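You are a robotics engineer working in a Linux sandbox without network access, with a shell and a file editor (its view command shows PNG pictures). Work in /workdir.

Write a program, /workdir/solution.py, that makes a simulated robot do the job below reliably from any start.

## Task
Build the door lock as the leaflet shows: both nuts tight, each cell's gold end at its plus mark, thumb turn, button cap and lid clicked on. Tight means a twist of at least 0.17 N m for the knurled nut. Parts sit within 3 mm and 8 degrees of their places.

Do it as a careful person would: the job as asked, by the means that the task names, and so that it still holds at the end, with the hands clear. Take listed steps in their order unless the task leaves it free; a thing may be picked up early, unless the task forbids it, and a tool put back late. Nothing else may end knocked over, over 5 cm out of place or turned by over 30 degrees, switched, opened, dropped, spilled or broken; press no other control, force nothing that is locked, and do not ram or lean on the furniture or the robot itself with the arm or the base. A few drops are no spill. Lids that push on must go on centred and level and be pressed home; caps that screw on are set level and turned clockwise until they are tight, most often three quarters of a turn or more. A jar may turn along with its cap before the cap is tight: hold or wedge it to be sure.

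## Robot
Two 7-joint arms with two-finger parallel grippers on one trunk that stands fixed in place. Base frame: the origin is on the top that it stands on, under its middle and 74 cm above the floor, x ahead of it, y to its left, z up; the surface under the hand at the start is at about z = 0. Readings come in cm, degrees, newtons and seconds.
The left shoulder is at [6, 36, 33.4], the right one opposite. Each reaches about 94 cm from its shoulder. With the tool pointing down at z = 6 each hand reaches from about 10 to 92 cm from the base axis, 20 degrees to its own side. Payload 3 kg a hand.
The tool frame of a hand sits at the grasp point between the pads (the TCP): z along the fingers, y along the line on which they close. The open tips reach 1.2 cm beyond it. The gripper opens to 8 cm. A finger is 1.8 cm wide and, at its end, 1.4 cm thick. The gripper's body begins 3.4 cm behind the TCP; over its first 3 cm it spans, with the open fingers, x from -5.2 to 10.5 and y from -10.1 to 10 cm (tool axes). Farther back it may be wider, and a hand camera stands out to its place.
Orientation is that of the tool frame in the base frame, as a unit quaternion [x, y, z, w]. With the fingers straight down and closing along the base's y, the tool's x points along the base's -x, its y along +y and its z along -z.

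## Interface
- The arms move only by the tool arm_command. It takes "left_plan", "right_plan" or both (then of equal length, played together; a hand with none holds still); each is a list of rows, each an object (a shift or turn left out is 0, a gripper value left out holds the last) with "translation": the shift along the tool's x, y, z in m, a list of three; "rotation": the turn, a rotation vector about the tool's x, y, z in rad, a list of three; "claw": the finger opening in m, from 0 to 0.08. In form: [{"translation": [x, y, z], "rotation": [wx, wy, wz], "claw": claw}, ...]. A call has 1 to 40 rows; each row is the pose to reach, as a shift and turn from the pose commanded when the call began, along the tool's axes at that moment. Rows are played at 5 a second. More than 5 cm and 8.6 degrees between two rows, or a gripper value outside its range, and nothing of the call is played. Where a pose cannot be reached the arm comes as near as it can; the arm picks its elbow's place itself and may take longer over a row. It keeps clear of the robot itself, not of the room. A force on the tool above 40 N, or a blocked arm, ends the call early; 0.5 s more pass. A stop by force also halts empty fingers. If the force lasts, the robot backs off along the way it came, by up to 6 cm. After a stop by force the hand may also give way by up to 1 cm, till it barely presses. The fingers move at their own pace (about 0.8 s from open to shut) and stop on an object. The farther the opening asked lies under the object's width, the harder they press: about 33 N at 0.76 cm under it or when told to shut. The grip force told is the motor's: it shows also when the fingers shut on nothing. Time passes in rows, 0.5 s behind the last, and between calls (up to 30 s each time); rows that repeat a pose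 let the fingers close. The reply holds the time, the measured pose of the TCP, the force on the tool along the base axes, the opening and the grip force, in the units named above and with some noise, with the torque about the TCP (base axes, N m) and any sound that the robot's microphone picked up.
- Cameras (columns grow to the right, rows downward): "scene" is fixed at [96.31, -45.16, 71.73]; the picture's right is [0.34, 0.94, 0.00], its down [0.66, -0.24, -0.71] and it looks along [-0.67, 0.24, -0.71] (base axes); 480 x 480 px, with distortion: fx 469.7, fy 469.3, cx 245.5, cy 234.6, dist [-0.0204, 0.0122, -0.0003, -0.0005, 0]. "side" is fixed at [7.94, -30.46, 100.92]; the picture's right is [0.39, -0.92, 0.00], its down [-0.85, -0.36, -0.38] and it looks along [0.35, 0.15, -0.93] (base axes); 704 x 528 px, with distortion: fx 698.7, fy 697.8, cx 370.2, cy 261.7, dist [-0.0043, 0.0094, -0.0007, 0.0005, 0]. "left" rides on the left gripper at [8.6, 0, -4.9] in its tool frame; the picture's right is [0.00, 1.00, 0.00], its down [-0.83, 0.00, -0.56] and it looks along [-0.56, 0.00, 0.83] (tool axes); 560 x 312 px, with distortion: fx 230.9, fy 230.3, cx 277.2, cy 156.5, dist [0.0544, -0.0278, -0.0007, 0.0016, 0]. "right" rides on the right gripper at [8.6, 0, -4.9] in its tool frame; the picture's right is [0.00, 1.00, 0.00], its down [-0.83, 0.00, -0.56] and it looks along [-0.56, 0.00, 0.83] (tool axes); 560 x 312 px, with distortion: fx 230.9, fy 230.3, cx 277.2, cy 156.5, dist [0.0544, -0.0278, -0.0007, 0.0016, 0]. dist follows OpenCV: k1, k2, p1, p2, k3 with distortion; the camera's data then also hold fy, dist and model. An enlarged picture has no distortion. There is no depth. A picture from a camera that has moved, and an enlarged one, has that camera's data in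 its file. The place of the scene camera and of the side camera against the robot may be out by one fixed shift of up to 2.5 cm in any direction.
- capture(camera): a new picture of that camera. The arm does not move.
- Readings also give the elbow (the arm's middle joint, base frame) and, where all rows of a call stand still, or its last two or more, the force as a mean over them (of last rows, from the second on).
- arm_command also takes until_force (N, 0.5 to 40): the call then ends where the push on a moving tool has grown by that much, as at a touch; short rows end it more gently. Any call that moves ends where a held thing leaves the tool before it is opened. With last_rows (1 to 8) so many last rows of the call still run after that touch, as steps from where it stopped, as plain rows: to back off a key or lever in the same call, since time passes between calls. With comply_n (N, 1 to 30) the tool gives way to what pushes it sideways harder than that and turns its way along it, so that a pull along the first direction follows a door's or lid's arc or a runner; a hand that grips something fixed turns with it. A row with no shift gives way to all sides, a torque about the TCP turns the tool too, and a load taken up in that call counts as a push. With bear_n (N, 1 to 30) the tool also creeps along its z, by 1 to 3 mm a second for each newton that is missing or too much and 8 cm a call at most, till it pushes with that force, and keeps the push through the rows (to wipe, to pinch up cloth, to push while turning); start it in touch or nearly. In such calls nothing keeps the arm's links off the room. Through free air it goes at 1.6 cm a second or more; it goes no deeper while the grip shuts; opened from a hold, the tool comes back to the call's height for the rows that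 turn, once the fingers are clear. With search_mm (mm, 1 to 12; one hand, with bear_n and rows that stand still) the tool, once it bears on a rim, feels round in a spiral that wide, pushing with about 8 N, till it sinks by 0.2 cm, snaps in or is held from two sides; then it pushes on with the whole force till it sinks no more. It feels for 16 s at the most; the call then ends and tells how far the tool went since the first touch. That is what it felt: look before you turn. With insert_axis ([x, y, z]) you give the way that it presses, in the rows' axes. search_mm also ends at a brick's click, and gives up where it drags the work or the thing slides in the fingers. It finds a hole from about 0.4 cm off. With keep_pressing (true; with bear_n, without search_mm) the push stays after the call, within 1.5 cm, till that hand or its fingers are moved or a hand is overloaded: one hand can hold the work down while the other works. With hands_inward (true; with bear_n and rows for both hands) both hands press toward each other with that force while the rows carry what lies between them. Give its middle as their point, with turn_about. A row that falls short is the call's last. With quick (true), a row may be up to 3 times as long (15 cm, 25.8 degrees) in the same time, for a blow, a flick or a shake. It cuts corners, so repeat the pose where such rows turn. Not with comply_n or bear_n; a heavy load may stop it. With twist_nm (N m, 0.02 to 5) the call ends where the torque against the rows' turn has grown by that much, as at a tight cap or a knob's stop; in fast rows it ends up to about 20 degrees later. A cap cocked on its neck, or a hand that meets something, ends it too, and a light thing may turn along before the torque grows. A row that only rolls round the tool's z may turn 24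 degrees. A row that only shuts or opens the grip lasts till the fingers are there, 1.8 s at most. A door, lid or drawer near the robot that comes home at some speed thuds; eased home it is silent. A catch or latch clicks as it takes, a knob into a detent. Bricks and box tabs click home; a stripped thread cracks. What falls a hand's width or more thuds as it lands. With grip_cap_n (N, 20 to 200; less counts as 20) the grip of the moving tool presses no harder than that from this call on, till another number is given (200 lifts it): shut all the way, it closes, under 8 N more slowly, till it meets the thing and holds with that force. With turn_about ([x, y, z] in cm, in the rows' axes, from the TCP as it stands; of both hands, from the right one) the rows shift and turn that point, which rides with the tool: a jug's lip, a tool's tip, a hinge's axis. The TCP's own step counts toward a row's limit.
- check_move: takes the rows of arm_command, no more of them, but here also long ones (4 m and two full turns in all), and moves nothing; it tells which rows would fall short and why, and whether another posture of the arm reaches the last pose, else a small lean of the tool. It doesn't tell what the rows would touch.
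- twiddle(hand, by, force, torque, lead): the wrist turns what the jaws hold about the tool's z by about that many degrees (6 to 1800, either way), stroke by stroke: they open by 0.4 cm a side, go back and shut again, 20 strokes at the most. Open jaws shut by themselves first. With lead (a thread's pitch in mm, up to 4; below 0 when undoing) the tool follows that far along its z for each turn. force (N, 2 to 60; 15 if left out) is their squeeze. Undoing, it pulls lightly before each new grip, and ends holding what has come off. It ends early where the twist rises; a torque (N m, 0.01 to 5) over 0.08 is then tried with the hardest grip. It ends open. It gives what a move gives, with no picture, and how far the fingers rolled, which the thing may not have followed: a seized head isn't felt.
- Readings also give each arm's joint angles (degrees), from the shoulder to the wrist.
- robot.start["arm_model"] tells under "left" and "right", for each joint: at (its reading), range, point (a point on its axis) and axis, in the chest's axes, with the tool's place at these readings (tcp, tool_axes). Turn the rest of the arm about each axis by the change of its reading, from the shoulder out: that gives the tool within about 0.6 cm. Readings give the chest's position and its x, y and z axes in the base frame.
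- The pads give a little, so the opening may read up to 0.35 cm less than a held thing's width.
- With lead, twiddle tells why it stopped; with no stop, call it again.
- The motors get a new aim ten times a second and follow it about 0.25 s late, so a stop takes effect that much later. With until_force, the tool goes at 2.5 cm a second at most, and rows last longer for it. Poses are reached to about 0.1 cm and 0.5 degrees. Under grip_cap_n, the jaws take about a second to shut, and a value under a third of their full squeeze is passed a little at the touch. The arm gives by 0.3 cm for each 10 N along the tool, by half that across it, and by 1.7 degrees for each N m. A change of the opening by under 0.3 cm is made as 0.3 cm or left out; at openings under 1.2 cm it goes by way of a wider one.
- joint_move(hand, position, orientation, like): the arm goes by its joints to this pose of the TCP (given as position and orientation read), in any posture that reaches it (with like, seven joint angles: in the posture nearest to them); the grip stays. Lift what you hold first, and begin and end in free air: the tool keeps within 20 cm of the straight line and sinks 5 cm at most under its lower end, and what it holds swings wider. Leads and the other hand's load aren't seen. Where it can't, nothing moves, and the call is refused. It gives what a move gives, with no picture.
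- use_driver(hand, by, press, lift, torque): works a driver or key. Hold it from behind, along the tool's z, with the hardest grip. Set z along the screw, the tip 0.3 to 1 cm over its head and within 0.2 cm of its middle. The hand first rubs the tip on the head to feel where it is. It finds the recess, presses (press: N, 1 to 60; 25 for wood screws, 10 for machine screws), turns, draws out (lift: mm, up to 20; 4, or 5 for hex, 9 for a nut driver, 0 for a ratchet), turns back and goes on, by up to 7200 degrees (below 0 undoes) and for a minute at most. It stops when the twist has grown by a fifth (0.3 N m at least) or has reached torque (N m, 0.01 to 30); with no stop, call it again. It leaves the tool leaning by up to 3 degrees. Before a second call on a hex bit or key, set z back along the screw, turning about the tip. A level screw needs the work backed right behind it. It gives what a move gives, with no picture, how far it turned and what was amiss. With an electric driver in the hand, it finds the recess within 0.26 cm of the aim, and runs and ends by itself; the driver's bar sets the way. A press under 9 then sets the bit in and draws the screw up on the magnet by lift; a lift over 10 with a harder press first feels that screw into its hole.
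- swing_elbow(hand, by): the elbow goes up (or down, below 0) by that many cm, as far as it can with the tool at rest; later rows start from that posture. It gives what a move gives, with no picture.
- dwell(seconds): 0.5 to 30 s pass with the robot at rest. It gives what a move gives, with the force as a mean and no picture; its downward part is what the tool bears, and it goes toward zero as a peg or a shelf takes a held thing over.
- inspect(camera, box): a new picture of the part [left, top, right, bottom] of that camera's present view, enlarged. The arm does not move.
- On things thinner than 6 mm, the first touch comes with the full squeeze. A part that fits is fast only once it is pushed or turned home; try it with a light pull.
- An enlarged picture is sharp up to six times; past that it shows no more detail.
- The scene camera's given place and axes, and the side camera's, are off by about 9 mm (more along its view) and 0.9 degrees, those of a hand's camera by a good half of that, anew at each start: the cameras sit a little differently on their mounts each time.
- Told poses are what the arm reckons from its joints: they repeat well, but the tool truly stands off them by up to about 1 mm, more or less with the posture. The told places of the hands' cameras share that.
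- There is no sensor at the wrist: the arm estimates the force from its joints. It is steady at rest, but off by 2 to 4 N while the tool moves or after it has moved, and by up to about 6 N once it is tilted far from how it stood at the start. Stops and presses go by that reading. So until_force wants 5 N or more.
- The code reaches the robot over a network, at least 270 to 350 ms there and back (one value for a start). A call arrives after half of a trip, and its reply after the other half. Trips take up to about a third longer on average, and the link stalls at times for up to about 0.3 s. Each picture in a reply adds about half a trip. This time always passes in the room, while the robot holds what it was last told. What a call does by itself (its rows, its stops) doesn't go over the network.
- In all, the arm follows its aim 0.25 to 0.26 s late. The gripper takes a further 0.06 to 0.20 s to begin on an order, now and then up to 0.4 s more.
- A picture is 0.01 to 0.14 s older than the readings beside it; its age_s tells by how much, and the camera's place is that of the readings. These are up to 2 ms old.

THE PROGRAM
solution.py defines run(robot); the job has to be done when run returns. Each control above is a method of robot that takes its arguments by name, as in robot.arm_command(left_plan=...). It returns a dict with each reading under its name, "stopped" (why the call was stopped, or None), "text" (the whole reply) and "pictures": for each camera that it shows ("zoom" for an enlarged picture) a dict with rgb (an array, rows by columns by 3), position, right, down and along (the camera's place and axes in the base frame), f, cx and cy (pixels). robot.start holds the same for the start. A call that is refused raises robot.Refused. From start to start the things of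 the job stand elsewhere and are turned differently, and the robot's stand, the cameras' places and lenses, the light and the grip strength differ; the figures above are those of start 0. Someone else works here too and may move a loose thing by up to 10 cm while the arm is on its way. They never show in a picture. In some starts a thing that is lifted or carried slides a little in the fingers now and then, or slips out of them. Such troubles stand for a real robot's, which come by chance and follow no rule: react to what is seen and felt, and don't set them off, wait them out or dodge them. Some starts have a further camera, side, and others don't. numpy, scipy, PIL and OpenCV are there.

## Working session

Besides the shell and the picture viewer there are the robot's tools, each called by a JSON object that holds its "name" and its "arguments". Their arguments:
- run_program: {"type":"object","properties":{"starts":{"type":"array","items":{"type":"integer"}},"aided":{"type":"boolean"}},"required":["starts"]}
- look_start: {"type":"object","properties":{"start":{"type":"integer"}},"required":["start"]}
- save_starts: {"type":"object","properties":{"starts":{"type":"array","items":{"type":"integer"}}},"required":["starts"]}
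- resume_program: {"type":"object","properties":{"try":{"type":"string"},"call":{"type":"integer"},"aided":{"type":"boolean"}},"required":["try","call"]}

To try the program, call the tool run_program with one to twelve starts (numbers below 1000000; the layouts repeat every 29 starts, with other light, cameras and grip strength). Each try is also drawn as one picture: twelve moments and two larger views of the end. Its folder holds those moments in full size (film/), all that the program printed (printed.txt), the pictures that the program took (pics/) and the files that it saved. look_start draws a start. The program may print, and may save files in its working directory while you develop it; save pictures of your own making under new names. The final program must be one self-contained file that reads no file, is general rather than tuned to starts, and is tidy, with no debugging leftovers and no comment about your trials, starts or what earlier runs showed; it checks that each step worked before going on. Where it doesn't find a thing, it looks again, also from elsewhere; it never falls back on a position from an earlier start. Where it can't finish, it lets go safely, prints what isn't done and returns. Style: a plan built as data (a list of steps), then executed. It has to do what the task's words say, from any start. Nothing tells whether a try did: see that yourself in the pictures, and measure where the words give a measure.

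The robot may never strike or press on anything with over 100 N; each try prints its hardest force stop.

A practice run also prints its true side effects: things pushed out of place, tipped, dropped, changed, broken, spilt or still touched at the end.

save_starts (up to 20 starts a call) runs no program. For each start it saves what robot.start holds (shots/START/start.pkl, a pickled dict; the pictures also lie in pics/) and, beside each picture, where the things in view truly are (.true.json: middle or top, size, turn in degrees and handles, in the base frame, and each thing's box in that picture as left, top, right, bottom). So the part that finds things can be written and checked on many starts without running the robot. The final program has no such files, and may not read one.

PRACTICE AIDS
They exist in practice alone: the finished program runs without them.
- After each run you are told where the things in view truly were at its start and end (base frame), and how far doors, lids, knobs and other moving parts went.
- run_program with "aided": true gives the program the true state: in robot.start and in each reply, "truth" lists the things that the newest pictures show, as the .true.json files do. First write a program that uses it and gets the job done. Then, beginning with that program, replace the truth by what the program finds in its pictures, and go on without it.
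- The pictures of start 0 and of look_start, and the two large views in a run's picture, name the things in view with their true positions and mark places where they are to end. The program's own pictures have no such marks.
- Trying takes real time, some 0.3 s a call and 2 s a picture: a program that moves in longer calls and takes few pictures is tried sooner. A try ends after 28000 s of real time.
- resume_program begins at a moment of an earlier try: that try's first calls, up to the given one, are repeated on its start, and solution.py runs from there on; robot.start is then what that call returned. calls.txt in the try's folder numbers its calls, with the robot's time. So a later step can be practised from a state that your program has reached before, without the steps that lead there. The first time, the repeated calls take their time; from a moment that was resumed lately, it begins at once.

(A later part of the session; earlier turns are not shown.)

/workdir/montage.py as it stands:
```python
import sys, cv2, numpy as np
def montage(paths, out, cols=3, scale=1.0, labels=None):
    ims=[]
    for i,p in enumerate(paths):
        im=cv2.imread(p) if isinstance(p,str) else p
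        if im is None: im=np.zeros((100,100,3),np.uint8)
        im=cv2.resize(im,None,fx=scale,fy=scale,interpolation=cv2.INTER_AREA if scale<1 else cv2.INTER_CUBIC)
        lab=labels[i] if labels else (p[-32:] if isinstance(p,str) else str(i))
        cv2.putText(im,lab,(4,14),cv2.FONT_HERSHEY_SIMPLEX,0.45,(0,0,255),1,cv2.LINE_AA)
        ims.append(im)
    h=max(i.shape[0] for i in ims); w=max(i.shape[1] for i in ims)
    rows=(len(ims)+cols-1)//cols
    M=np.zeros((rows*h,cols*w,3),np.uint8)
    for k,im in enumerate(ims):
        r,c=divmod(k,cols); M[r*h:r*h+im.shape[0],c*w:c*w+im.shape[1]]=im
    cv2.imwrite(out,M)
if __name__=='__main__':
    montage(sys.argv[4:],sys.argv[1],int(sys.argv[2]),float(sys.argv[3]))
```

```bash
cd /workdir; cat > truth.py <<'EOF'
import json,glob,pickle
def things(s):
    out={}
    for f in sorted(glob.glob(f'/workdir/shots/{s}/pics/*.true.json')):
        for t in json.load(open(f))['things']:
            out[(t['name'],tuple(t['centre']))]=t
    return list(out.values())
if __name__=='__main__':
    for s in range(40):
        d=pickle.load(open(f'shots/{s}/start.pkl','rb'))
        T=things(s)
        print(s,len(T),list(d['pictures']),d['left_position'],d['right_position'],d['left_orientation'],d['right_orientation'])
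        for t in sorted(T,key=lambda t:t['name']):
            if s<3 or t['tilt'] or t['foot_top_z'][0]>0.05: print('    ',{k:v for k,v in t.items() if k!='box'})
EOF
python3 truth.py
```

```text
0 16 ['scene', 'right', 'left', 'side'] [54.36, -1.62, 35.98] [39.46, -53.29, 32.29] [-0.001, 1.0, 0.0, 0.0] [-0.001, 1.0, 0.0, 0.0]
     {'name': 'battery lid', 'centre': [43.4, -10.4, 1.6], 'size': [8.3, 6.7, 3.2], 'yaw': -41.0, 'tilt': 0, 'foot_top_z': [0.0, 3.2]}
     {'name': 'circuit board', 'centre': [12.3, -10.2, 0.8], 'size': [5.0, 3.6, 1.6], 'yaw': -30.0, 'tilt': 0, 'foot_top_z': [0.0, 1.6]}
     {'name': 'dead bolt', 'centre': [28.7, -31.3, 0.7], 'size': [6.4, 2.0, 1.3], 'yaw': -139.0, 'tilt': 0, 'foot_top_z': [0.0, 1.3]}
     {'name': 'knurled nut', 'centre': [51.1, -37.2, 0.7], 'size': [2.2, 2.2, 1.4], 'yaw': 109.0, 'tilt': 0, 'foot_top_z': [0.0, 1.4]}
     {'name': 'knurled nut', 'centre': [65.9, -31.8, 0.7], 'size': [2.2, 2.2, 1.4], 'yaw': 31.0, 'tilt': 0, 'foot_top_z': [0.0, 1.4]}
     {'name': 'large gear', 'centre': [14.5, -2.9, 0.8], 'size': [3.0, 3.0, 1.6], 'yaw': -180.0, 'tilt': 0, 'foot_top_z': [0.0, 1.6]}
     {'name': 'lock cover', 'centre': [49.5, -51.3, 2.3], 'size': [12.6, 11.6, 4.5], 'yaw': -156.0, 'tilt': 0, 'foot_top_z': [0.0, 4.5]}
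     {'name': 'red button cap', 'centre': [52.4, -29.4, 0.6], 'size': [1.9, 1.9, 1.2], 'yaw': 50.0, 'tilt': 0, 'foot_top_z': [0.0, 1.2]}
     {'name': 'round buzzer', 'centre': [45.9, -28.9, 0.7], 'size': [1.4, 1.4, 1.3], 'yaw': -72.0, 'tilt': 0, 'foot_top_z': [0.0, 1.3]}
     {'name': 'small gear', 'centre': [14.2, 10.2, 0.8], 'size': [2.0, 2.0, 1.6], 'yaw': 46.0, 'tilt': 0, 'foot_top_z': [0.0, 1.6]}
     {'name': 'teal cell', 'centre': [32.4, 13.5, 0.7], 'size': [1.4, 5.0, 1.4], 'yaw': -160.0, 'tilt': 0, 'foot_top_z': [0.0, 1.4]}
     {'name': 'teal cell', 'centre': [38.0, 8.2, 0.7], 'size': [1.4, 5.0, 1.4], 'yaw': -147.0, 'tilt': 0, 'foot_top_z': [0.0, 1.4]}
     {'name': 'teal cell', 'centre': [45.6, 0.3, 0.7], 'size': [1.4, 5.0, 1.4], 'yaw': 60.0, 'tilt': 0, 'foot_top_z': [0.0, 1.4]}
     {'name': 'teal cell', 'centre': [36.4, -1.3, 1.2], 'size': [1.4, 5.0, 1.4], 'yaw': -53.0, 'tilt': 7, 'foot_top_z': [0.4, 2.0]}
     {'name': 'thumb turn', 'centre': [49.8, -24.8, 1.1], 'size': [3.4, 2.8, 2.2], 'yaw': 134.0, 'tilt': 0, 'foot_top_z': [0.0, 2.2]}
     {'name': 'worm motor', 'centre': [10.7, 4.1, 0.9], 'size': [5.0, 1.8, 1.7], 'yaw': -37.0, 'tilt': 0, 'foot_top_z': [0.0, 1.7]}
1 16 ['scene', 'right', 'left', 'side'] [55.46, -7.71, 33.12] [46.2, -51.9, 27.75] [0.0, 1.0, 0.0, 0.001] [0.0, 1.0, 0.0, 0.0]
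     {'name': 'battery lid', 'centre': [47.0, -28.1, 1.6], 'size': [8.3, 6.7, 3.2], 'yaw': -129.0, 'tilt': 0, 'foot_top_z': [0.0, 3.2]}
     {'name': 'circuit board', 'centre': [38.7, 2.7, 0.8], 'size': [5.0, 3.6, 1.6], 'yaw': 80.0, 'tilt': 0, 'foot_top_z': [0.0, 1.6]}
     {'name': 'dead bolt', 'centre': [31.1, -42.2, 0.7], 'size': [6.4, 2.0, 1.3], 'yaw': -89.0, 'tilt': 0, 'foot_top_z': [0.0, 1.3]}
     {'name': 'knurled nut', 'centre': [33.0, -50.2, 0.7], 'size': [2.2, 2.2, 1.4], 'yaw': 138.0, 'tilt': 0, 'foot_top_z': [0.0, 1.4]}
     {'name': 'knurled nut', 'centre': [26.9, -62.4, 0.7], 'size': [2.2, 2.2, 1.4], 'yaw': 78.0, 'tilt': 0, 'foot_top_z': [0.0, 1.4]}
     {'name': 'large gear', 'centre': [20.4, 3.7, 0.8], 'size': [3.0, 3.0, 1.6], 'yaw': 124.0, 'tilt': 0, 'foot_top_z': [0.0, 1.6]}
     {'name': 'lock cover', 'centre': [54.1, -60.4, 2.3], 'size': [12.6, 11.6, 4.5], 'yaw': 11.0, 'tilt': 0, 'foot_top_z': [0.0, 4.5]}
     {'name': 'red button cap', 'centre': [43.9, -36.3, 0.6], 'size': [1.9, 1.9, 1.2], 'yaw': 168.0, 'tilt': 0, 'foot_top_z': [0.0, 1.2]}
     {'name': 'round buzzer', 'centre': [39.6, -33.0, 0.7], 'size': [1.4, 1.4, 1.3], 'yaw': 2.0, 'tilt': 0, 'foot_top_z': [0.0, 1.3]}
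     {'name': 'small gear', 'centre': [39.6, -9.5, 0.8], 'size': [2.0, 2.0, 1.6], 'yaw': 177.0, 'tilt': 0, 'foot_top_z': [0.0, 1.6]}
     {'name': 'teal cell', 'centre': [28.4, -3.9, 0.7], 'size': [1.4, 5.0, 1.4], 'yaw': 77.0, 'tilt': 0, 'foot_top_z': [0.0, 1.4]}
     {'name': 'teal cell', 'centre': [37.2, -4.5, 0.7], 'size': [1.4, 5.0, 1.4], 'yaw': -136.0, 'tilt': 0, 'foot_top_z': [0.0, 1.4]}
     {'name': 'teal cell', 'centre': [51.6, -13.3, 0.7], 'size': [1.4, 5.0, 1.4], 'yaw': 99.0, 'tilt': 0, 'foot_top_z': [0.0, 1.4]}
     {'name': 'teal cell', 'centre': [44.5, -17.8, 1.2], 'size': [1.4, 5.0, 1.4], 'yaw': -90.0, 'tilt': 7, 'foot_top_z': [0.4, 2.0]}
     {'name': 'thumb turn', 'centre': [40.0, -55.2, 1.1], 'size': [3.4, 2.8, 2.2], 'yaw': -4.0, 'tilt': 0, 'foot_top_z': [0.0, 2.2]}
     {'name': 'worm motor', 'centre': [27.3, 12.5, 0.9], 'size': [5.0, 1.8, 1.7], 'yaw': 42.0, 'tilt': 0, 'foot_top_z': [0.0, 1.7]}
2 16 ['scene', 'right', 'left', 'side'] [55.22, -9.09, 29.38] [36.83, -56.37, 34.73] [0.0, 1.0, 0.0, 0.0] [0.0, 1.0, 0.0, -0.001]
     {'name': 'battery lid', 'centre': [45.9, -39.2, 1.6], 'size': [8.3, 6.7, 3.2], 'yaw': -162.0, 'tilt': 0, 'foot_top_z': [0.0, 3.2]}
     {'name': 'circuit board', 'centre': [15.5, -11.0, 0.8], 'size': [5.0, 3.6, 1.6], 'yaw': 27.0, 'tilt': 0, 'foot_top_z': [0.0, 1.6]}
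     {'name': 'dead bolt', 'centre': [21.8, -61.5, 0.7], 'size': [6.4, 2.0, 1.3], 'yaw': -125.0, 'tilt': 0, 'foot_top_z': [0.0, 1.3]}
     {'name': 'knurled nut', 'centre': [25.0, -45.7, 0.7], 'size': [2.2, 2.2, 1.4], 'yaw': 124.0, 'tilt': 0, 'foot_top_z': [0.0, 1.4]}
     {'name': 'knurled nut', 'centre': [32.0, -54.8, 0.7], 'size': [2.2, 2.2, 1.4], 'yaw': 45.0, 'tilt': 0, 'foot_top_z': [0.0, 1.4]}
     {'name': 'large gear', 'centre': [59.3, 3.3, 0.8], 'size': [3.0, 3.0, 1.6], 'yaw': -114.0, 'tilt': 0, 'foot_top_z': [0.0, 1.6]}
     {'name': 'lock cover', 'centre': [44.9, -53.8, 2.3], 'size': [12.6, 11.6, 4.5], 'yaw': -138.0, 'tilt': 0, 'foot_top_z': [0.0, 4.5]}
     {'name': 'red button cap', 'centre': [37.6, -38.7, 0.6], 'size': [1.9, 1.9, 1.2], 'yaw': 97.0, 'tilt': 0, 'foot_top_z': [0.0, 1.2]}
     {'name': 'round buzzer', 'centre': [18.7, -31.4, 0.7], 'size': [1.4, 1.4, 1.3], 'yaw': 175.0, 'tilt': 0, 'foot_top_z': [0.0, 1.3]}
     {'name': 'small gear', 'centre': [26.0, 11.9, 0.8], 'size': [2.0, 2.0, 1.6], 'yaw': -86.0, 'tilt': 0, 'foot_top_z': [0.0, 1.6]}
     {'name': 'teal cell', 'centre': [41.8, -7.0, 0.7], 'size': [1.4, 5.0, 1.4], 'yaw': -175.0, 'tilt': 0, 'foot_top_z': [0.0, 1.4]}
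     {'name': 'teal cell', 'centre': [42.8, 3.1, 0.7], 'size': [1.4, 5.0, 1.4], 'yaw': 175.0, 'tilt': 0, 'foot_top_z': [0.0, 1.4]}
     {'name': 'teal cell', 'centre': [44.5, -14.0, 1.2], 'size': [1.4, 5.0, 1.4], 'yaw': -90.0, 'tilt': 7, 'foot_top_z': [0.4, 2.0]}
     {'name': 'teal cell', 'centre': [50.5, -11.1, 0.7], 'size': [1.4, 5.0, 1.4], 'yaw': 17.0, 'tilt': 0, 'foot_top_z': [0.0, 1.4]}
     {'name': 'thumb turn', 'centre': [30.9, -39.7, 1.1], 'size': [3.4, 2.8, 2.2], 'yaw': -89.0, 'tilt': 0, 'foot_top_z': [0.0, 2.2]}
     {'name': 'worm motor', 'centre': [30.6, -2.1, 0.9], 'size': [5.0, 1.8, 1.7], 'yaw': 19.0, 'tilt': 0, 'foot_top_z': [0.0, 1.7]}
3 16 ['scene', 'right', 'left', 'side'] [59.69, -0.82, 31.02] [49.35, -45.61, 27.08] [0.0, 1.0, 0.0, 0.0] [0.0, 1.0, 0.0, 0.0]
     {'name': 'teal cell', 'centre': [37.0, -2.3, 1.2], 'size': [1.4, 5.0, 1.4], 'yaw': -45.0, 'tilt': 7, 'foot_top_z': [0.4, 2.0]}
4 16 ['scene', 'right', 'left', 'side'] [59.69, -3.26, 30.67] [41.91, -45.05, 35.53] [-0.001, 1.0, 0.0, 0.0] [0.0, 1.0, 0.0, -0.001]
5 16 ['scene', 'right', 'left', 'side'] [62.7, -2.23, 34.23] [35.48, -42.02, 28.91] [0.0, 1.0, 0.0, 0.0] [0.001, 1.0, 0.001, 0.001]
     {'name': 'teal cell', 'centre': [34.6, -2.6, 1.2], 'size': [1.4, 5.0, 1.4], 'yaw': -57.0, 'tilt': 7, 'foot_top_z': [0.4, 2.0]}
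6 16 ['scene', 'right', 'left', 'side'] [60.2, -2.99, 31.69] [44.77, -49.18, 32.9] [-0.001, 1.0, 0.0, 0.0] [-0.001, 1.0, 0.0, 0.0]
     {'name': 'teal cell', 'centre': [22.6, 7.5, 1.2], 'size': [1.4, 5.0, 1.4], 'yaw': -33.0, 'tilt': 7, 'foot_top_z': [0.4, 2.0]}
     {'name': 'teal cell', 'centre': [36.2, -5.9, 0.7], 'size': [1.4, 5.0, 1.4], 'yaw': 13.0, 'tilt': 143, 'foot_top_z': [-0.3, 1.7]}
7 16 ['scene', 'right', 'left', 'side'] [59.23, -7.52, 30.44] [40.17, -53.84, 26.51] [0.0, 1.0, 0.0, 0.0] [0.0, 1.0, 0.0, 0.0]
     {'name': 'teal cell', 'centre': [35.7, 1.1, 1.2], 'size': [1.4, 5.0, 1.4], 'yaw': -39.0, 'tilt': 7, 'foot_top_z': [0.4, 2.0]}
8 16 ['scene', 'right', 'left', 'side'] [41.76, 53.89, 37.33] [60.06, 8.27, 29.6] [0.0, 1.0, 0.0, 0.0] [0.0, 1.0, 0.001, 0.001]
9 16 ['scene', 'right', 'left', 'side'] [55.37, -8.31, 28.29] [43.28, -49.27, 30.52] [0.0, 1.0, 0.0, 0.0] [0.0, 1.0, 0.0, 0.001]
     {'name': 'teal cell', 'centre': [35.5, -12.7, 0.7], 'size': [1.4, 5.0, 1.4], 'yaw': 118.0, 'tilt': 11, 'foot_top_z': [-0.1, 1.5]}
10 16 ['scene', 'right', 'left', 'side'] [62.1, -2.59, 31.7] [34.5, -50.43, 32.35] [0.0, 1.0, 0.001, 0.0] [0.0, 1.0, 0.0, -0.001]
     {'name': 'teal cell', 'centre': [38.1, -17.8, 0.7], 'size': [1.4, 5.0, 1.4], 'yaw': 97.0, 'tilt': 103, 'foot_top_z': [-0.1, 1.6]}
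11 16 ['scene', 'right', 'left', 'side'] [56.73, -10.16, 27.82] [40.37, -44.3, 37.33] [0.0, 1.0, 0.0, 0.0] [0.0, 1.0, 0.0, 0.0]
     {'name': 'teal cell', 'centre': [38.5, -6.3, 1.2], 'size': [1.4, 5.0, 1.4], 'yaw': -77.0, 'tilt': 7, 'foot_top_z': [0.4, 2.0]}
12 16 ['scene', 'right', 'left', 'side'] [54.36, -3.24, 32.15] [44.29, -50.52, 31.54] [0.0, 1.0, 0.0, 0.0] [-0.001, 1.0, 0.0, 0.0]
     {'name': 'teal cell', 'centre': [31.4, -2.2, 0.7], 'size': [1.4, 5.0, 1.4], 'yaw': 97.0, 'tilt': 11, 'foot_top_z': [-0.1, 1.5]}
     {'name': 'teal cell', 'centre': [37.0, -2.3, 1.2], 'size': [1.4, 5.0, 1.4], 'yaw': -45.0, 'tilt': 7, 'foot_top_z': [0.4, 2.0]}
13 16 ['scene', 'right', 'left', 'side'] [61.7, 3.78, 28.5] [37.24, -36.05, 32.36] [-0.001, 1.0, 0.0, 0.0] [-0.001, 1.0, 0.0, 0.0]
     {'name': 'teal cell', 'centre': [37.0, -2.3, 1.2], 'size': [1.4, 5.0, 1.4], 'yaw': -45.0, 'tilt': 7, 'foot_top_z': [0.4, 2.0]}
14 16 ['scene', 'right', 'left', 'side'] [55.4, 7.94, 32.55] [49.8, -40.79, 35.33] [0.001, 1.0, 0.0, 0.0] [-0.001, 1.0, 0.0, 0.0]
     {'name': 'teal cell', 'centre': [27.3, 9.4, 0.7], 'size': [1.4, 5.0, 1.4], 'yaw': -167.0, 'tilt': 117, 'foot_top_z': [-0.2, 1.7]}
     {'name': 'teal cell', 'centre': [33.0, 2.9, 1.2], 'size': [1.4, 5.0, 1.4], 'yaw': -52.0, 'tilt': 7, 'foot_top_z': [0.4, 2.0]}
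     {'name': 'teal cell', 'centre': [37.8, -3.1, 1.2], 'size': [1.4, 5.0, 1.4], 'yaw': -52.0, 'tilt': 7, 'foot_top_z': [0.4, 2.0]}
15 16 ['scene', 'right', 'left', 'side'] [58.76, -0.36, 37.08] [46.76, -40.67, 36.5] [0.0, 1.0, 0.0, 0.0] [-0.001, 1.0, 0.0, -0.001]
16 16 ['scene', 'right', 'left', 'side'] [43.4, 32.38, 36.08] [48.15, -5.82, 27.11] [0.0, 1.0, 0.0, 0.0] [-0.001, 1.0, 0.0, 0.0]
     {'name': 'teal cell', 'centre': [51.7, 20.4, 1.2], 'size': [1.4, 5.0, 1.4], 'yaw': -126.0, 'tilt': 7, 'foot_top_z': [0.4, 2.0]}
17 16 ['scene', 'right', 'left', 'side'] [54.26, -0.4, 30.17] [37.45, -55.74, 28.56] [0.0, 1.0, 0.0, 0.0] [0.0, 1.0, 0.0, 0.0]
18 16 ['scene', 'right', 'left', 'side'] [37.94, 53.09, 33.95] [53.63, 6.26, 33.06] [-0.003, 1.0, 0.0, 0.001] [0.0, 1.0, 0.001, 0.0]
     {'name': 'teal cell', 'centre': [56.9, 22.3, 1.2], 'size': [1.4, 5.0, 1.4], 'yaw': -135.0, 'tilt': 7, 'foot_top_z': [0.4, 2.0]}
     {'name': 'teal cell', 'centre': [54.3, 19.6, 1.2], 'size': [1.4, 5.0, 1.4], 'yaw': -135.0, 'tilt': 7, 'foot_top_z': [0.4, 2.0]}
19 16 ['scene', 'right', 'left', 'side'] [55.77, 4.92, 27.26] [41.23, -51.68, 37.33] [0.0, 1.0, 0.0, 0.0] [-0.001, 1.0, 0.0, 0.0]
     {'name': 'teal cell', 'centre': [29.7, 0.6, 1.2], 'size': [1.4, 5.0, 1.4], 'yaw': -50.0, 'tilt': 7, 'foot_top_z': [0.4, 2.0]}
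     {'name': 'teal cell', 'centre': [32.1, -2.3, 1.2], 'size': [1.4, 5.0, 1.4], 'yaw': -50.0, 'tilt': 7, 'foot_top_z': [0.4, 2.0]}
20 16 ['scene', 'right', 'left', 'side'] [48.22, -5.79, 35.69] [46.36, -47.44, 30.59] [-0.001, 1.0, -0.001, 0.0] [0.0, 1.0, 0.0, 0.0]
21 16 ['scene', 'right', 'left', 'side'] [59.81, 2.8, 35.92] [38.63, -43.93, 30.72] [-0.001, 1.0, 0.0, 0.0] [0.0, 1.0, 0.0, 0.0]
22 16 ['scene', 'right', 'left', 'side'] [48.37, -3.3, 30.46] [40.86, -49.27, 31.5] [0.0, 1.0, 0.0, 0.0] [0.0, 1.0, 0.0, 0.0]
     {'name': 'teal cell', 'centre': [39.8, -2.0, 1.2], 'size': [1.4, 5.0, 1.4], 'yaw': -93.0, 'tilt': 7, 'foot_top_z': [0.4, 2.0]}
     {'name': 'teal cell', 'centre': [39.4, -9.6, 1.2], 'size': [1.4, 5.0, 1.4], 'yaw': -93.0, 'tilt': 7, 'foot_top_z': [0.4, 2.0]}
23 16 ['scene', 'right', 'left', 'side'] [51.27, -2.82, 36.48] [41.17, -53.12, 28.31] [0.0, 1.0, 0.0, 0.0] [0.0, 1.0, 0.0, 0.001]
     {'name': 'teal cell', 'centre': [32.2, 5.3, 1.2], 'size': [1.4, 5.0, 1.4], 'yaw': -54.0, 'tilt': 7, 'foot_top_z': [0.4, 2.0]}
     {'name': 'teal cell', 'centre': [36.7, -0.9, 1.2], 'size': [1.4, 5.0, 1.4], 'yaw': -54.0, 'tilt': 7, 'foot_top_z': [0.4, 2.0]}
24 16 ['scene', 'right', 'left', 'side'] [55.79, -4.67, 32.79] [41.25, -40.58, 32.13] [-0.001, 1.0, 0.0, 0.0] [-0.001, 1.0, 0.0, 0.0]
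     {'name': 'teal cell', 'centre': [31.4, -1.7, 1.0], 'size': [1.4, 5.0, 1.4], 'yaw': -57.0, 'tilt': 10, 'foot_top_z': [-0.1, 2.1]}
     {'name': 'teal cell', 'centre': [37.0, -2.3, 1.2], 'size': [1.4, 5.0, 1.4], 'yaw': -45.0, 'tilt': 7, 'foot_top_z': [0.4, 2.0]}
25 16 ['scene', 'right', 'left', 'side'] [60.48, 1.94, 32.54] [48.05, -44.21, 36.83] [0.0, 1.0, 0.0, 0.0] [-0.001, 1.0, 0.0, 0.0]
     {'name': 'teal cell', 'centre': [34.1, -4.9, 1.0], 'size': [1.4, 5.0, 1.4], 'yaw': 150.0, 'tilt': 13, 'foot_top_z': [-0.1, 2.2]}
26 16 ['scene', 'right', 'left', 'side'] [55.88, -3.99, 32.49] [45.15, -43.29, 33.17] [-0.001, 1.0, 0.0, 0.0] [-0.001, 1.0, 0.0, 0.0]
     {'name': 'teal cell', 'centre': [34.3, 0.4, 1.2], 'size': [1.4, 5.0, 1.4], 'yaw': -45.0, 'tilt': 7, 'foot_top_z': [0.4, 2.0]}
27 16 ['scene', 'right', 'left', 'side'] [53.52, -2.53, 34.38] [42.41, -42.89, 26.49] [-0.001, 1.0, 0.0, 0.0] [0.0, 1.0, 0.0, 0.0]
     {'name': 'teal cell', 'centre': [32.4, 2.5, 1.2], 'size': [1.4, 5.0, 1.4], 'yaw': -40.0, 'tilt': 7, 'foot_top_z': [0.4, 2.0]}
     {'name': 'teal cell', 'centre': [36.2, -7.8, 0.7], 'size': [1.4, 5.0, 1.4], 'yaw': -94.0, 'tilt': 109, 'foot_top_z': [-0.2, 1.6]}
28 16 ['scene', 'right', 'left', 'side'] [59.19, -1.12, 31.07] [36.51, -53.06, 28.17] [0.0, 1.0, 0.0, 0.0] [0.0, 1.0, 0.0, 0.0]
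     {'name': 'teal cell', 'centre': [41.5, -12.5, 0.7], 'size': [1.4, 5.0, 1.4], 'yaw': -171.0, 'tilt': 11, 'foot_top_z': [-0.1, 1.5]}
     {'name': 'teal cell', 'centre': [44.6, -18.3, 1.2], 'size': [1.4, 5.0, 1.4], 'yaw': -83.0, 'tilt': 7, 'foot_top_z': [0.4, 2.0]}
29 16 ['scene', 'right', 'left', 'side'] [56.58, -9.65, 34.77] [33.76, -45.08, 32.28] [0.0, 1.0, 0.0, 0.0] [0.0, 1.0, 0.0, 0.0]
     {'name': 'teal cell', 'centre': [36.4, -1.3, 1.2], 'size': [1.4, 5.0, 1.4], 'yaw': -53.0, 'tilt': 7, 'foot_top_z': [0.4, 2.0]}
30 16 ['scene', 'right', 'left', 'side'] [55.0, -6.13, 33.02] [30.75, -43.35, 34.38] [0.001, 1.0, 0.0, 0.0] [0.001, 1.0, 0.001, -0.001]
     {'name': 'teal cell', 'centre': [44.5, -17.8, 1.2], 'size': [1.4, 5.0, 1.4], 'yaw': -90.0, 'tilt': 7, 'foot_top_z': [0.4, 2.0]}
31 16 ['scene', 'right', 'left', 'side'] [48.37, -3.51, 35.63] [35.4, -43.57, 30.55] [0.001, 1.0, 0.0, -0.001] [0.0, 1.0, -0.001, 0.0]
     {'name': 'teal cell', 'centre': [44.5, -14.0, 1.2], 'size': [1.4, 5.0, 1.4], 'yaw': -90.0, 'tilt': 7, 'foot_top_z': [0.4, 2.0]}
32 16 ['scene', 'right', 'left', 'side'] [59.11, 5.97, 26.53] [40.51, -35.29, 36.29] [0.0, 1.0, 0.0, 0.0] [0.0, 1.0, 0.0, 0.0]
     {'name': 'teal cell', 'centre': [37.0, -2.3, 1.2], 'size': [1.4, 5.0, 1.4], 'yaw': -45.0, 'tilt': 7, 'foot_top_z': [0.4, 2.0]}
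33 16 ['scene', 'right', 'left', 'side'] [55.79, -4.33, 35.89] [45.66, -41.77, 30.59] [0.0, 1.0, 0.0, 0.0] [-0.002, 1.0, -0.001, -0.001]
34 16 ['scene', 'right', 'left', 'side'] [55.82, 4.12, 35.04] [40.35, -34.73, 33.54] [0.0, 1.0, 0.0, 0.0] [0.0, 1.0, 0.0, 0.001]
     {'name': 'teal cell', 'centre': [34.6, -2.6, 1.2], 'size': [1.4, 5.0, 1.4], 'yaw': -57.0, 'tilt': 7, 'foot_top_z': [0.4, 2.0]}
35 16 ['scene', 'right', 'left', 'side'] [63.51, 1.03, 36.69] [43.18, -42.28, 34.42] [0.0, 1.0, -0.001, 0.0] [-0.001, 1.0, 0.0, 0.0]
     {'name': 'teal cell', 'centre': [22.6, 7.5, 1.2], 'size': [1.4, 5.0, 1.4], 'yaw': -33.0, 'tilt': 7, 'foot_top_z': [0.4, 2.0]}
     {'name': 'teal cell', 'centre': [36.2, -5.9, 0.7], 'size': [1.4, 5.0, 1.4], 'yaw': 13.0, 'tilt': 143, 'foot_top_z': [-0.3, 1.7]}
36 16 ['scene', 'right', 'left', 'side'] [60.63, -8.66, 31.85] [40.39, -53.67, 28.01] [-0.001, 1.0, 0.001, 0.0] [0.0, 1.0, 0.0, 0.0]
     {'name': 'teal cell', 'centre': [35.7, 1.1, 1.2], 'size': [1.4, 5.0, 1.4], 'yaw': -39.0, 'tilt': 7, 'foot_top_z': [0.4, 2.0]}
37 16 ['scene', 'right', 'left', 'side'] [39.57, 55.97, 29.66] [55.58, 4.81, 29.79] [0.001, 1.0, 0.0, -0.001] [0.0, 1.0, 0.0, 0.0]
38 16 ['scene', 'right', 'left', 'side'] [61.53, -1.01, 32.68] [33.23, -43.36, 32.2] [0.0, 1.0, 0.0, 0.0] [0.0, 1.0, 0.002, 0.0]
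     {'name': 'teal cell', 'centre': [35.5, -12.7, 0.7], 'size': [1.4, 5.0, 1.4], 'yaw': 118.0, 'tilt': 11, 'foot_top_z': [-0.1, 1.5]}
39 16 ['scene', 'right', 'left', 'side'] [52.69, -5.42, 33.78] [34.33, -48.3, 31.39] [0.0, 1.0, 0.0, 0.0] [0.0, 1.0, 0.0, 0.0]
     {'name': 'teal cell', 'centre': [38.1, -17.8, 0.7], 'size': [1.4, 5.0, 1.4], 'yaw': 97.0, 'tilt': 103, 'foot_top_z': [-0.1, 1.6]}
```

View /workdir/runs/003_start6/pics/000_side.png

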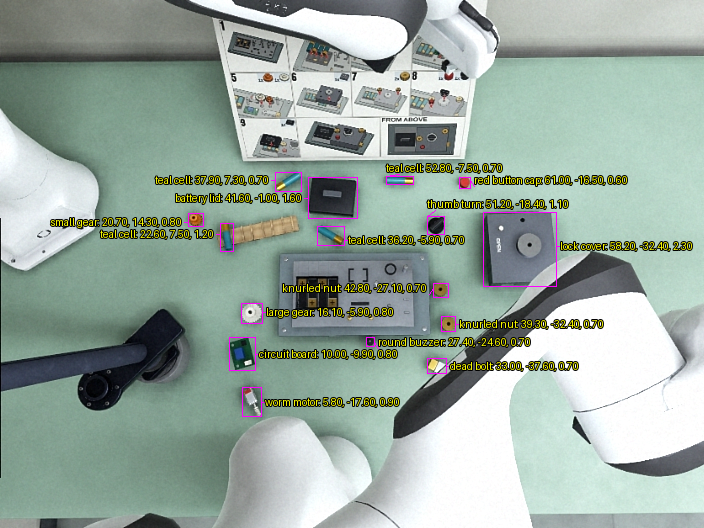

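```bash
cd /workdir; python3 montage.py view/a.png 4 0.68 $(for i in 10 11 12 13 14 15 16 17 18 19 20 21 22 23 24 25 26 27 28 0; do echo shots/$i/pics/000_side.png; done)
```

```text
(no output)
```

View /workdir/view/a.png

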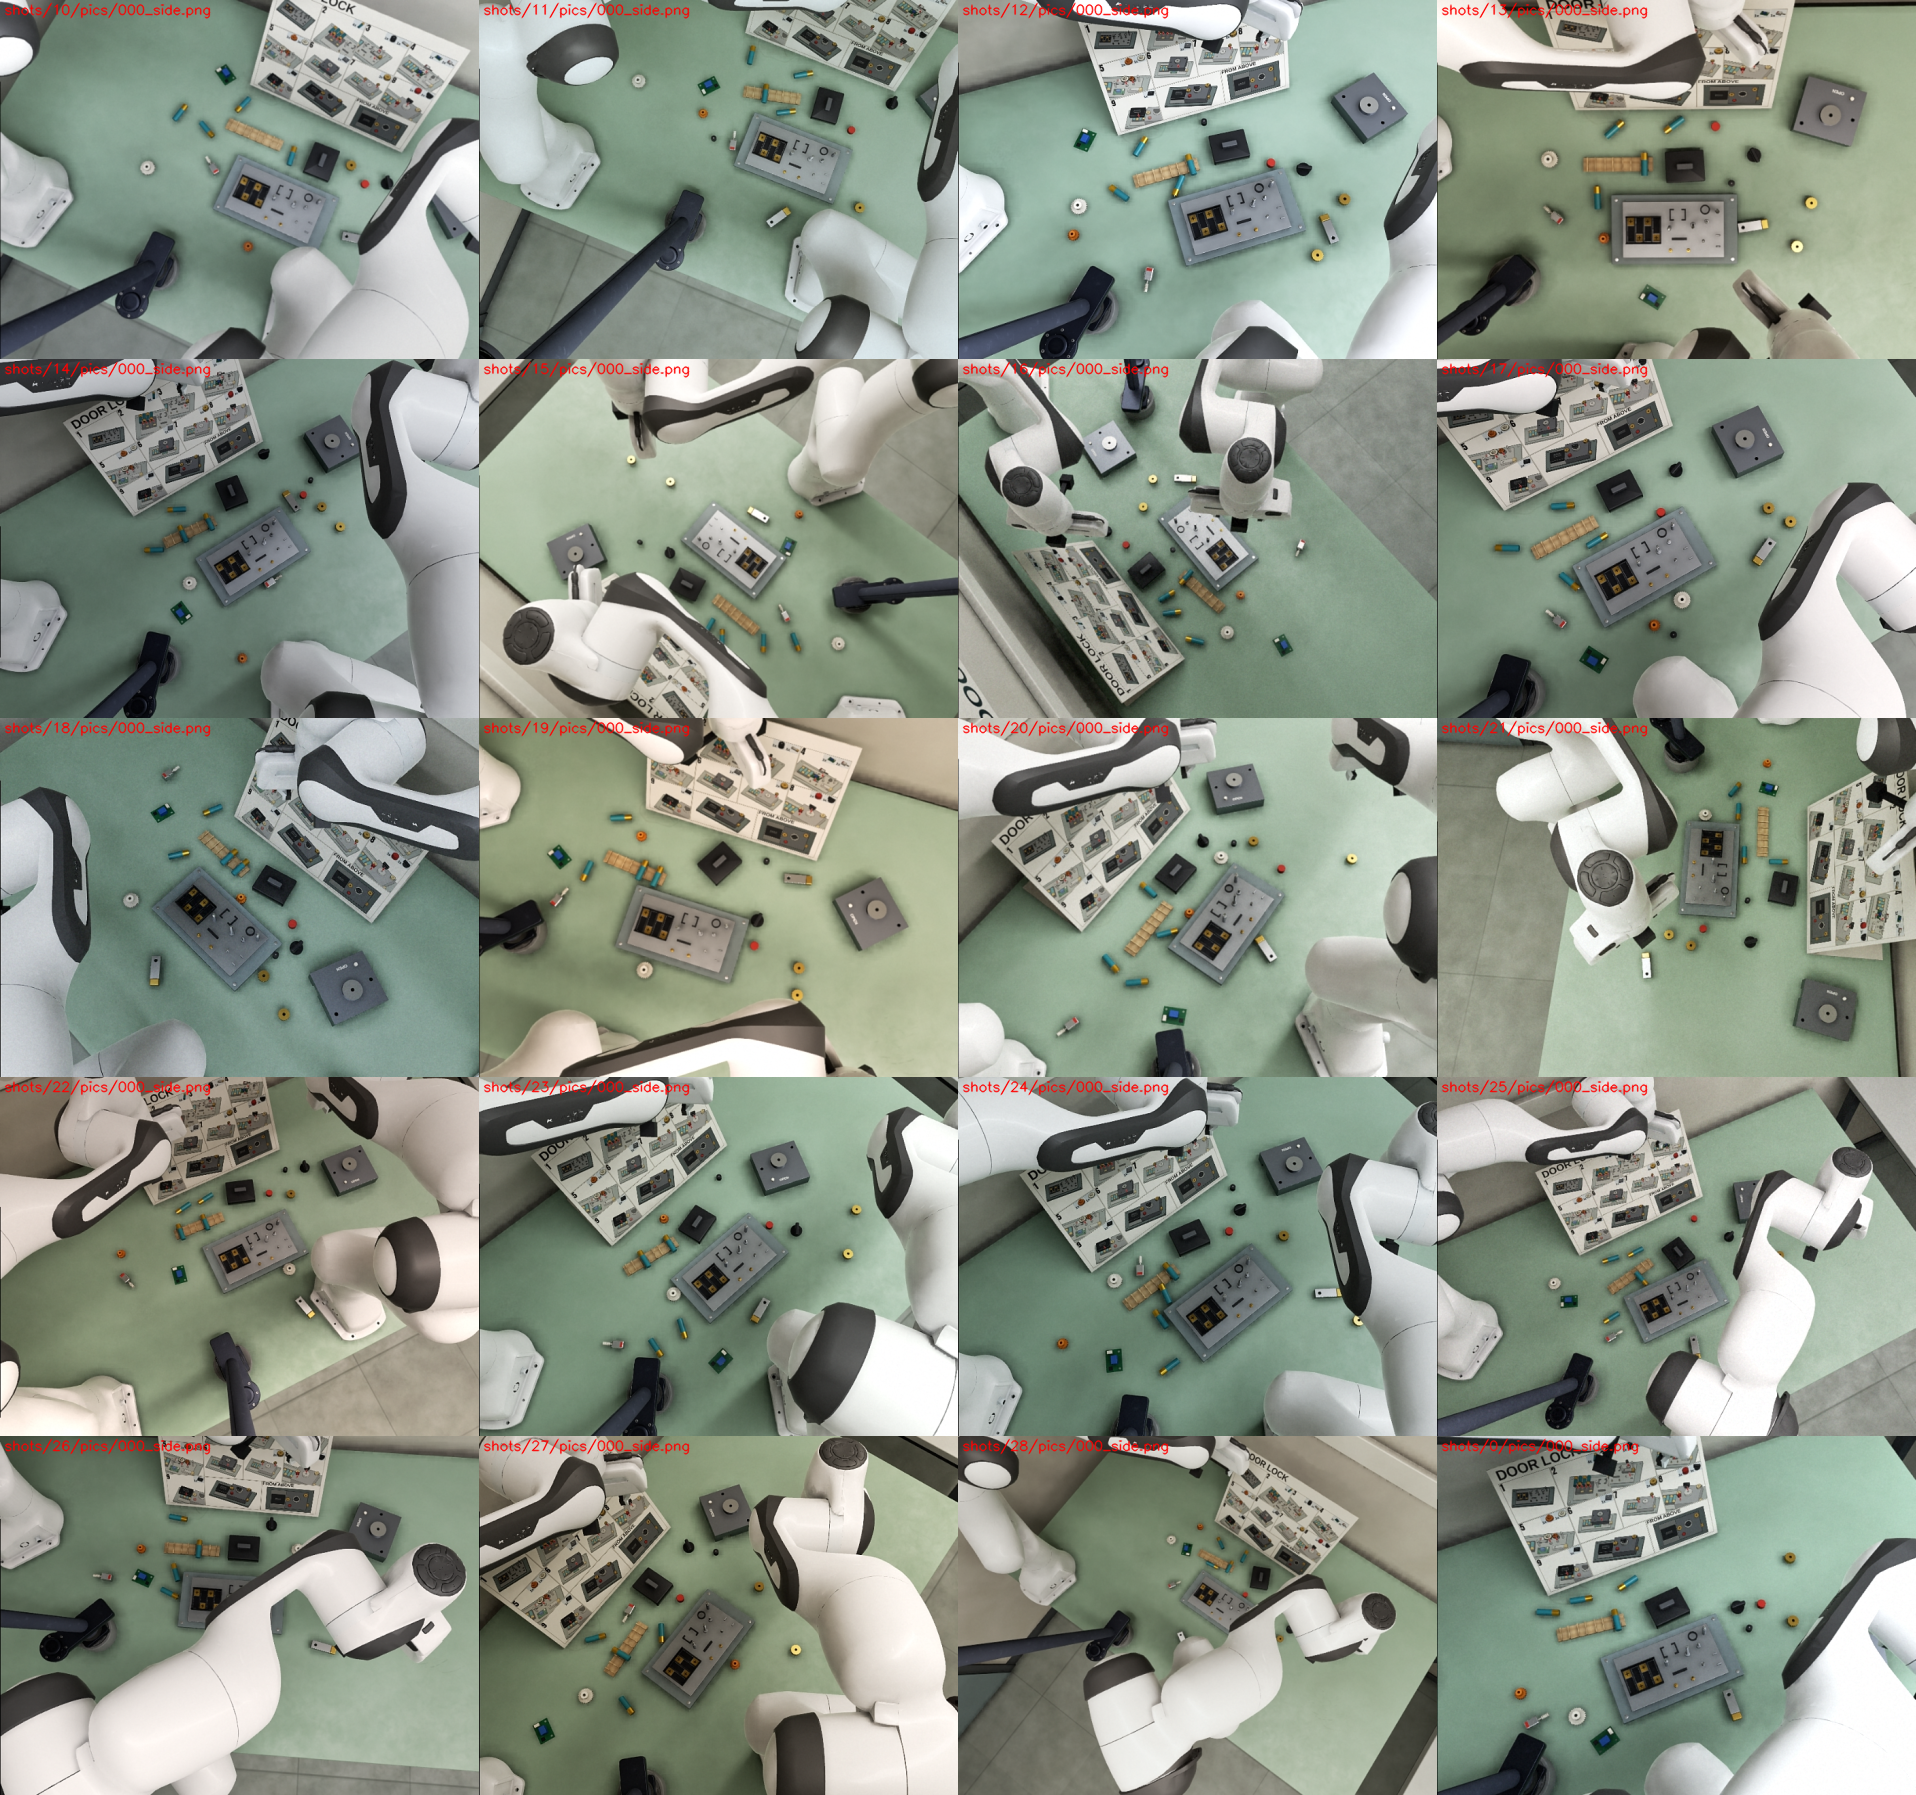

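```bash
cd /workdir; cat > solution.py <<'EOF'
import numpy as np, pickle
from scipy.spatial.transform import Rotation as Rot
def pose(r,h): return np.array(r[h+'_position']), Rot.from_quat(r[h+'_orientation'])
def down(yaw): return Rot.from_euler('z',yaw,degrees=True)*Rot.from_quat([0,1,0,0])
class A:
    def __init__(s,robot): s.robot=robot; s.r=robot.start
    def go(s,h,p,R,claw=None,**kw):
        p0,R0=pose(s.r,h); p=np.array(p,float)
        d=R0.inv().apply(p-p0); w=(R0.inv()*R).as_rotvec()
        n=int(max(1,np.ceil(np.linalg.norm(d)/4),np.ceil(np.degrees(np.linalg.norm(w))/8)))
        rows=[dict(translation=list(d*k/n/100),rotation=list(w*k/n)) for k in range(1,n+1)]
        if claw is not None:
            for x in rows: x['claw']=claw/100
        s.r=s.robot.arm_command(**{h+'_plan':rows},**kw)
        print(s.r['text']); print({k:type(v) for k,v in s.r.items()}, list(s.r['pictures']))
        return s.r
def run(robot):
    a=A(robot)
    p,R=pose(a.r,'left')
    a.go('left',[40,35,45],R)
    r=robot.capture(camera='side'); print(r['text'])
    for box in ([210,0,490,170],[215,0,355,90],[345,0,485,90],[215,80,355,170],[345,80,485,170],[275,245,435,345]):
        r=robot.inspect(camera='side',box=box); print(r['text']); z=r['pictures']['zoom']; print({k:(v if k!='rgb' else v.shape) for k,v in z.items()})
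    a.go('right',[38,-12,25],down(55))
    r=robot.capture(camera='right'); print(r['text'])
    r=robot.inspect(camera='right',box=[200,100,300,200]); z=r['pictures']['zoom']; print({k:(v if k!='rgb' else v.shape) for k,v in z.items()})
    r=robot.inspect(camera='right',box=[0,0,560,312]); z=r['pictures']['zoom']; print({k:(v if k!='rgb' else v.shape) for k,v in z.items()})
EOF
```

```text
(no output)
```

{"name": "run_program", "arguments": {"starts": [6], "aided": true}}

```text
start 6: the program ran to its end; ended at 12 s after 12 calls; force stops 1, the hardest at 43 N; side effects: none; picture: runs/004_start6/film.png
truly, at the start (base frame, cm): dead bolt middle [33.0, -37.6, 0.7], turned 109.0 degrees; round buzzer middle [27.4, -24.6, 0.7], turned 161.0 degrees; worm motor middle [5.8, -17.6, 0.9], turned -109.0 degrees; large gear middle [16.1, -5.9, 0.8], turned 121.0 degrees; small gear middle [20.7, 14.3, 0.8], turned -140.0 degrees; circuit board middle [10.0, -9.9, 0.8], turned -119.0 degrees; lock cover middle [58.2, -32.4, 2.3], turned -133.0 degrees; teal cell middle [22.6, 7.5, 1.2], turned -33.0 degrees; teal cell middle [37.9, 7.3, 0.7], turned 79.0 degrees; teal cell middle [52.8, -7.5, 0.7], turned -138.0 degrees; teal cell middle [36.2, -5.9, 0.7], turned 13.0 degrees; knurled nut middle [42.8, -27.1, 0.7], turned -75.0 degrees; knurled nut middle [39.3, -32.4, 0.7], turned 115.0 degrees; thumb turn middle [51.2, -18.4, 1.1], turned -3.0 degrees; red button cap middle [61.0, -16.5, 0.6], turned 24.0 degrees; battery lid middle [41.6, -1.0, 1.6], turned 129.0 degrees
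truly, at the end (base frame, cm): dead bolt middle [33.0, -37.6, 0.7], turned 109.0 degrees; round buzzer middle [27.4, -24.6, 0.7], turned 161.0 degrees; worm motor middle [5.8, -17.6, 0.9], turned -109.0 degrees; large gear middle [16.1, -5.9, 0.8], turned 121.0 degrees; small gear middle [20.7, 14.3, 0.8], turned -140.0 degrees; circuit board middle [10.0, -9.9, 0.8], turned -119.0 degrees; lock cover middle [58.2, -32.4, 2.3], turned -133.0 degrees; teal cell middle [22.6, 7.5, 1.2], turned -33.0 degrees; teal cell middle [37.9, 7.3, 0.7], turned 79.0 degrees; teal cell middle [52.8, -7.5, 0.7], turned -138.0 degrees; teal cell middle [36.2, -5.9, 0.7], turned 13.0 degrees; knurled nut middle [42.8, -27.1, 0.7], turned -75.0 degrees; knurled nut middle [39.3, -32.4, 0.7], turned 115.0 degrees; thumb turn middle [51.2, -18.4, 1.1], turned -3.0 degrees; red button cap middle [61.0, -16.5, 0.6], turned 24.0 degrees; battery lid middle [41.6, -1.0, 1.6], turned 129.0 degrees
e_s': 0.074, 'rgb': (525, 704, 3)}
4.40 times; it has an f, cx and cy of its own
{'position': array([ 22.16, -29.83, 101.58]), 'right': array([ 0.6973, -0.7168,  0.    ]), 'down': array([-0.7012, -0.682 , -0.2078]), 'along': array([ 0.1489,  0.1449, -0.9782]), 'f': 2473.1, 'cx': 418.8, 'cy': 115.7, 'age_s': 0.064, 'rgb': (525, 704, 3)}
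t: 10.3
left_position: [40.79, 32.37, 44.15]
left_orientation: [0.004, 1.0, 0.004, 0.003]
left_force: [1.1, 0.2, 0.8]
left_ft_torque: [-0.36, 0.09, 0.07]
left_gripper_width: 8.0
left_grip_force: 0.1
left_joint angles: [23.0, -39.5, -12.7, 138.1, -8.6, 80.6, 14.1]
left_elbow: [-6.09, 43.09, 62.88]
right_position: [38.07, -12.02, 25.05]
right_orientation: [-0.461, 0.887, 0.001, 0.0]
right_force: [-0.9, 0.2, -0.3]
right_ft_torque: [0.01, -0.1, 0.03]
right_gripper_width: 8.0
right_grip_force: 0.0
right_joint angles: [14.3, -20.4, 22.9, 151.8, 10.8, 47.6, -26.3]
right_elbow: [1.41, -33.8, 65.7]
right joints allow a turn about the tool's z of: [180.0, -230.0]
chest position: [0.0, -0.02, 33.41]
chest axes: [[1.0, 0.0, 0.0], [0.0, 1.0, 0.0], [0.0, 0.0, 1.0]]
stops so far: 1, the hardest at 43 N
{'stopped': <class 'NoneType'>, 'text': <class 'str'>, 't': <class 'float'>, 'left_position': <class 'list'>, 'left_orientation': <class 'list'>, 'left_force': <class 'list'>, 'left_ft_torque': <class 'list'>, 'left_gripper_width': <class 'float'>, 'left_grip_force': <class 'float'>, 'left_joint angles': <class 'list'>, 'left_elbow': <class 'list'>, 'right_position': <class 'list'>, 'right_orientation': <class 'list'>, 'right_force': <class 'list'>, 'right_ft_torque': <class 'list'>, 'right_gripper_width': <class 'float'>, 'right_grip_force': <class 'float'>, 'right_joint angles': <class 'list'>, 'right_elbow': <class 'list'>, "right joints allow a turn about the tool's z of": <class 'list'>, 'chest position': <class 'list'>, 'chest axes': <class 'list'>, 'stops so far': <class 'str'>, 'truth': <class 'list'>, 'pictures': <class 'dict'>} []
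taken
{'position': array([ 33.22, -19.11,  29.98]), 'right': array([-0.8181,  0.5751,  0.0016]), 'down': array([0.477 , 0.677 , 0.5605]), 'along': array([ 0.3213,  0.4592, -0.8282]), 'f': 720.4, 'cx': 364.2, 'cy': 175.9, 'age_s': 0.09, 'rgb': (312, 560, 3)}
{'position': array([ 33.22, -19.11,  29.97]), 'right': array([-0.8181,  0.5752,  0.0016]), 'down': array([0.477 , 0.677 , 0.5605]), 'along': array([ 0.3212,  0.4592, -0.8282]), 'f': 229.8, 'cx': 278.8, 'cy': 155.9, 'age_s': 0.09, 'rgb': (312, 560, 3)}
```

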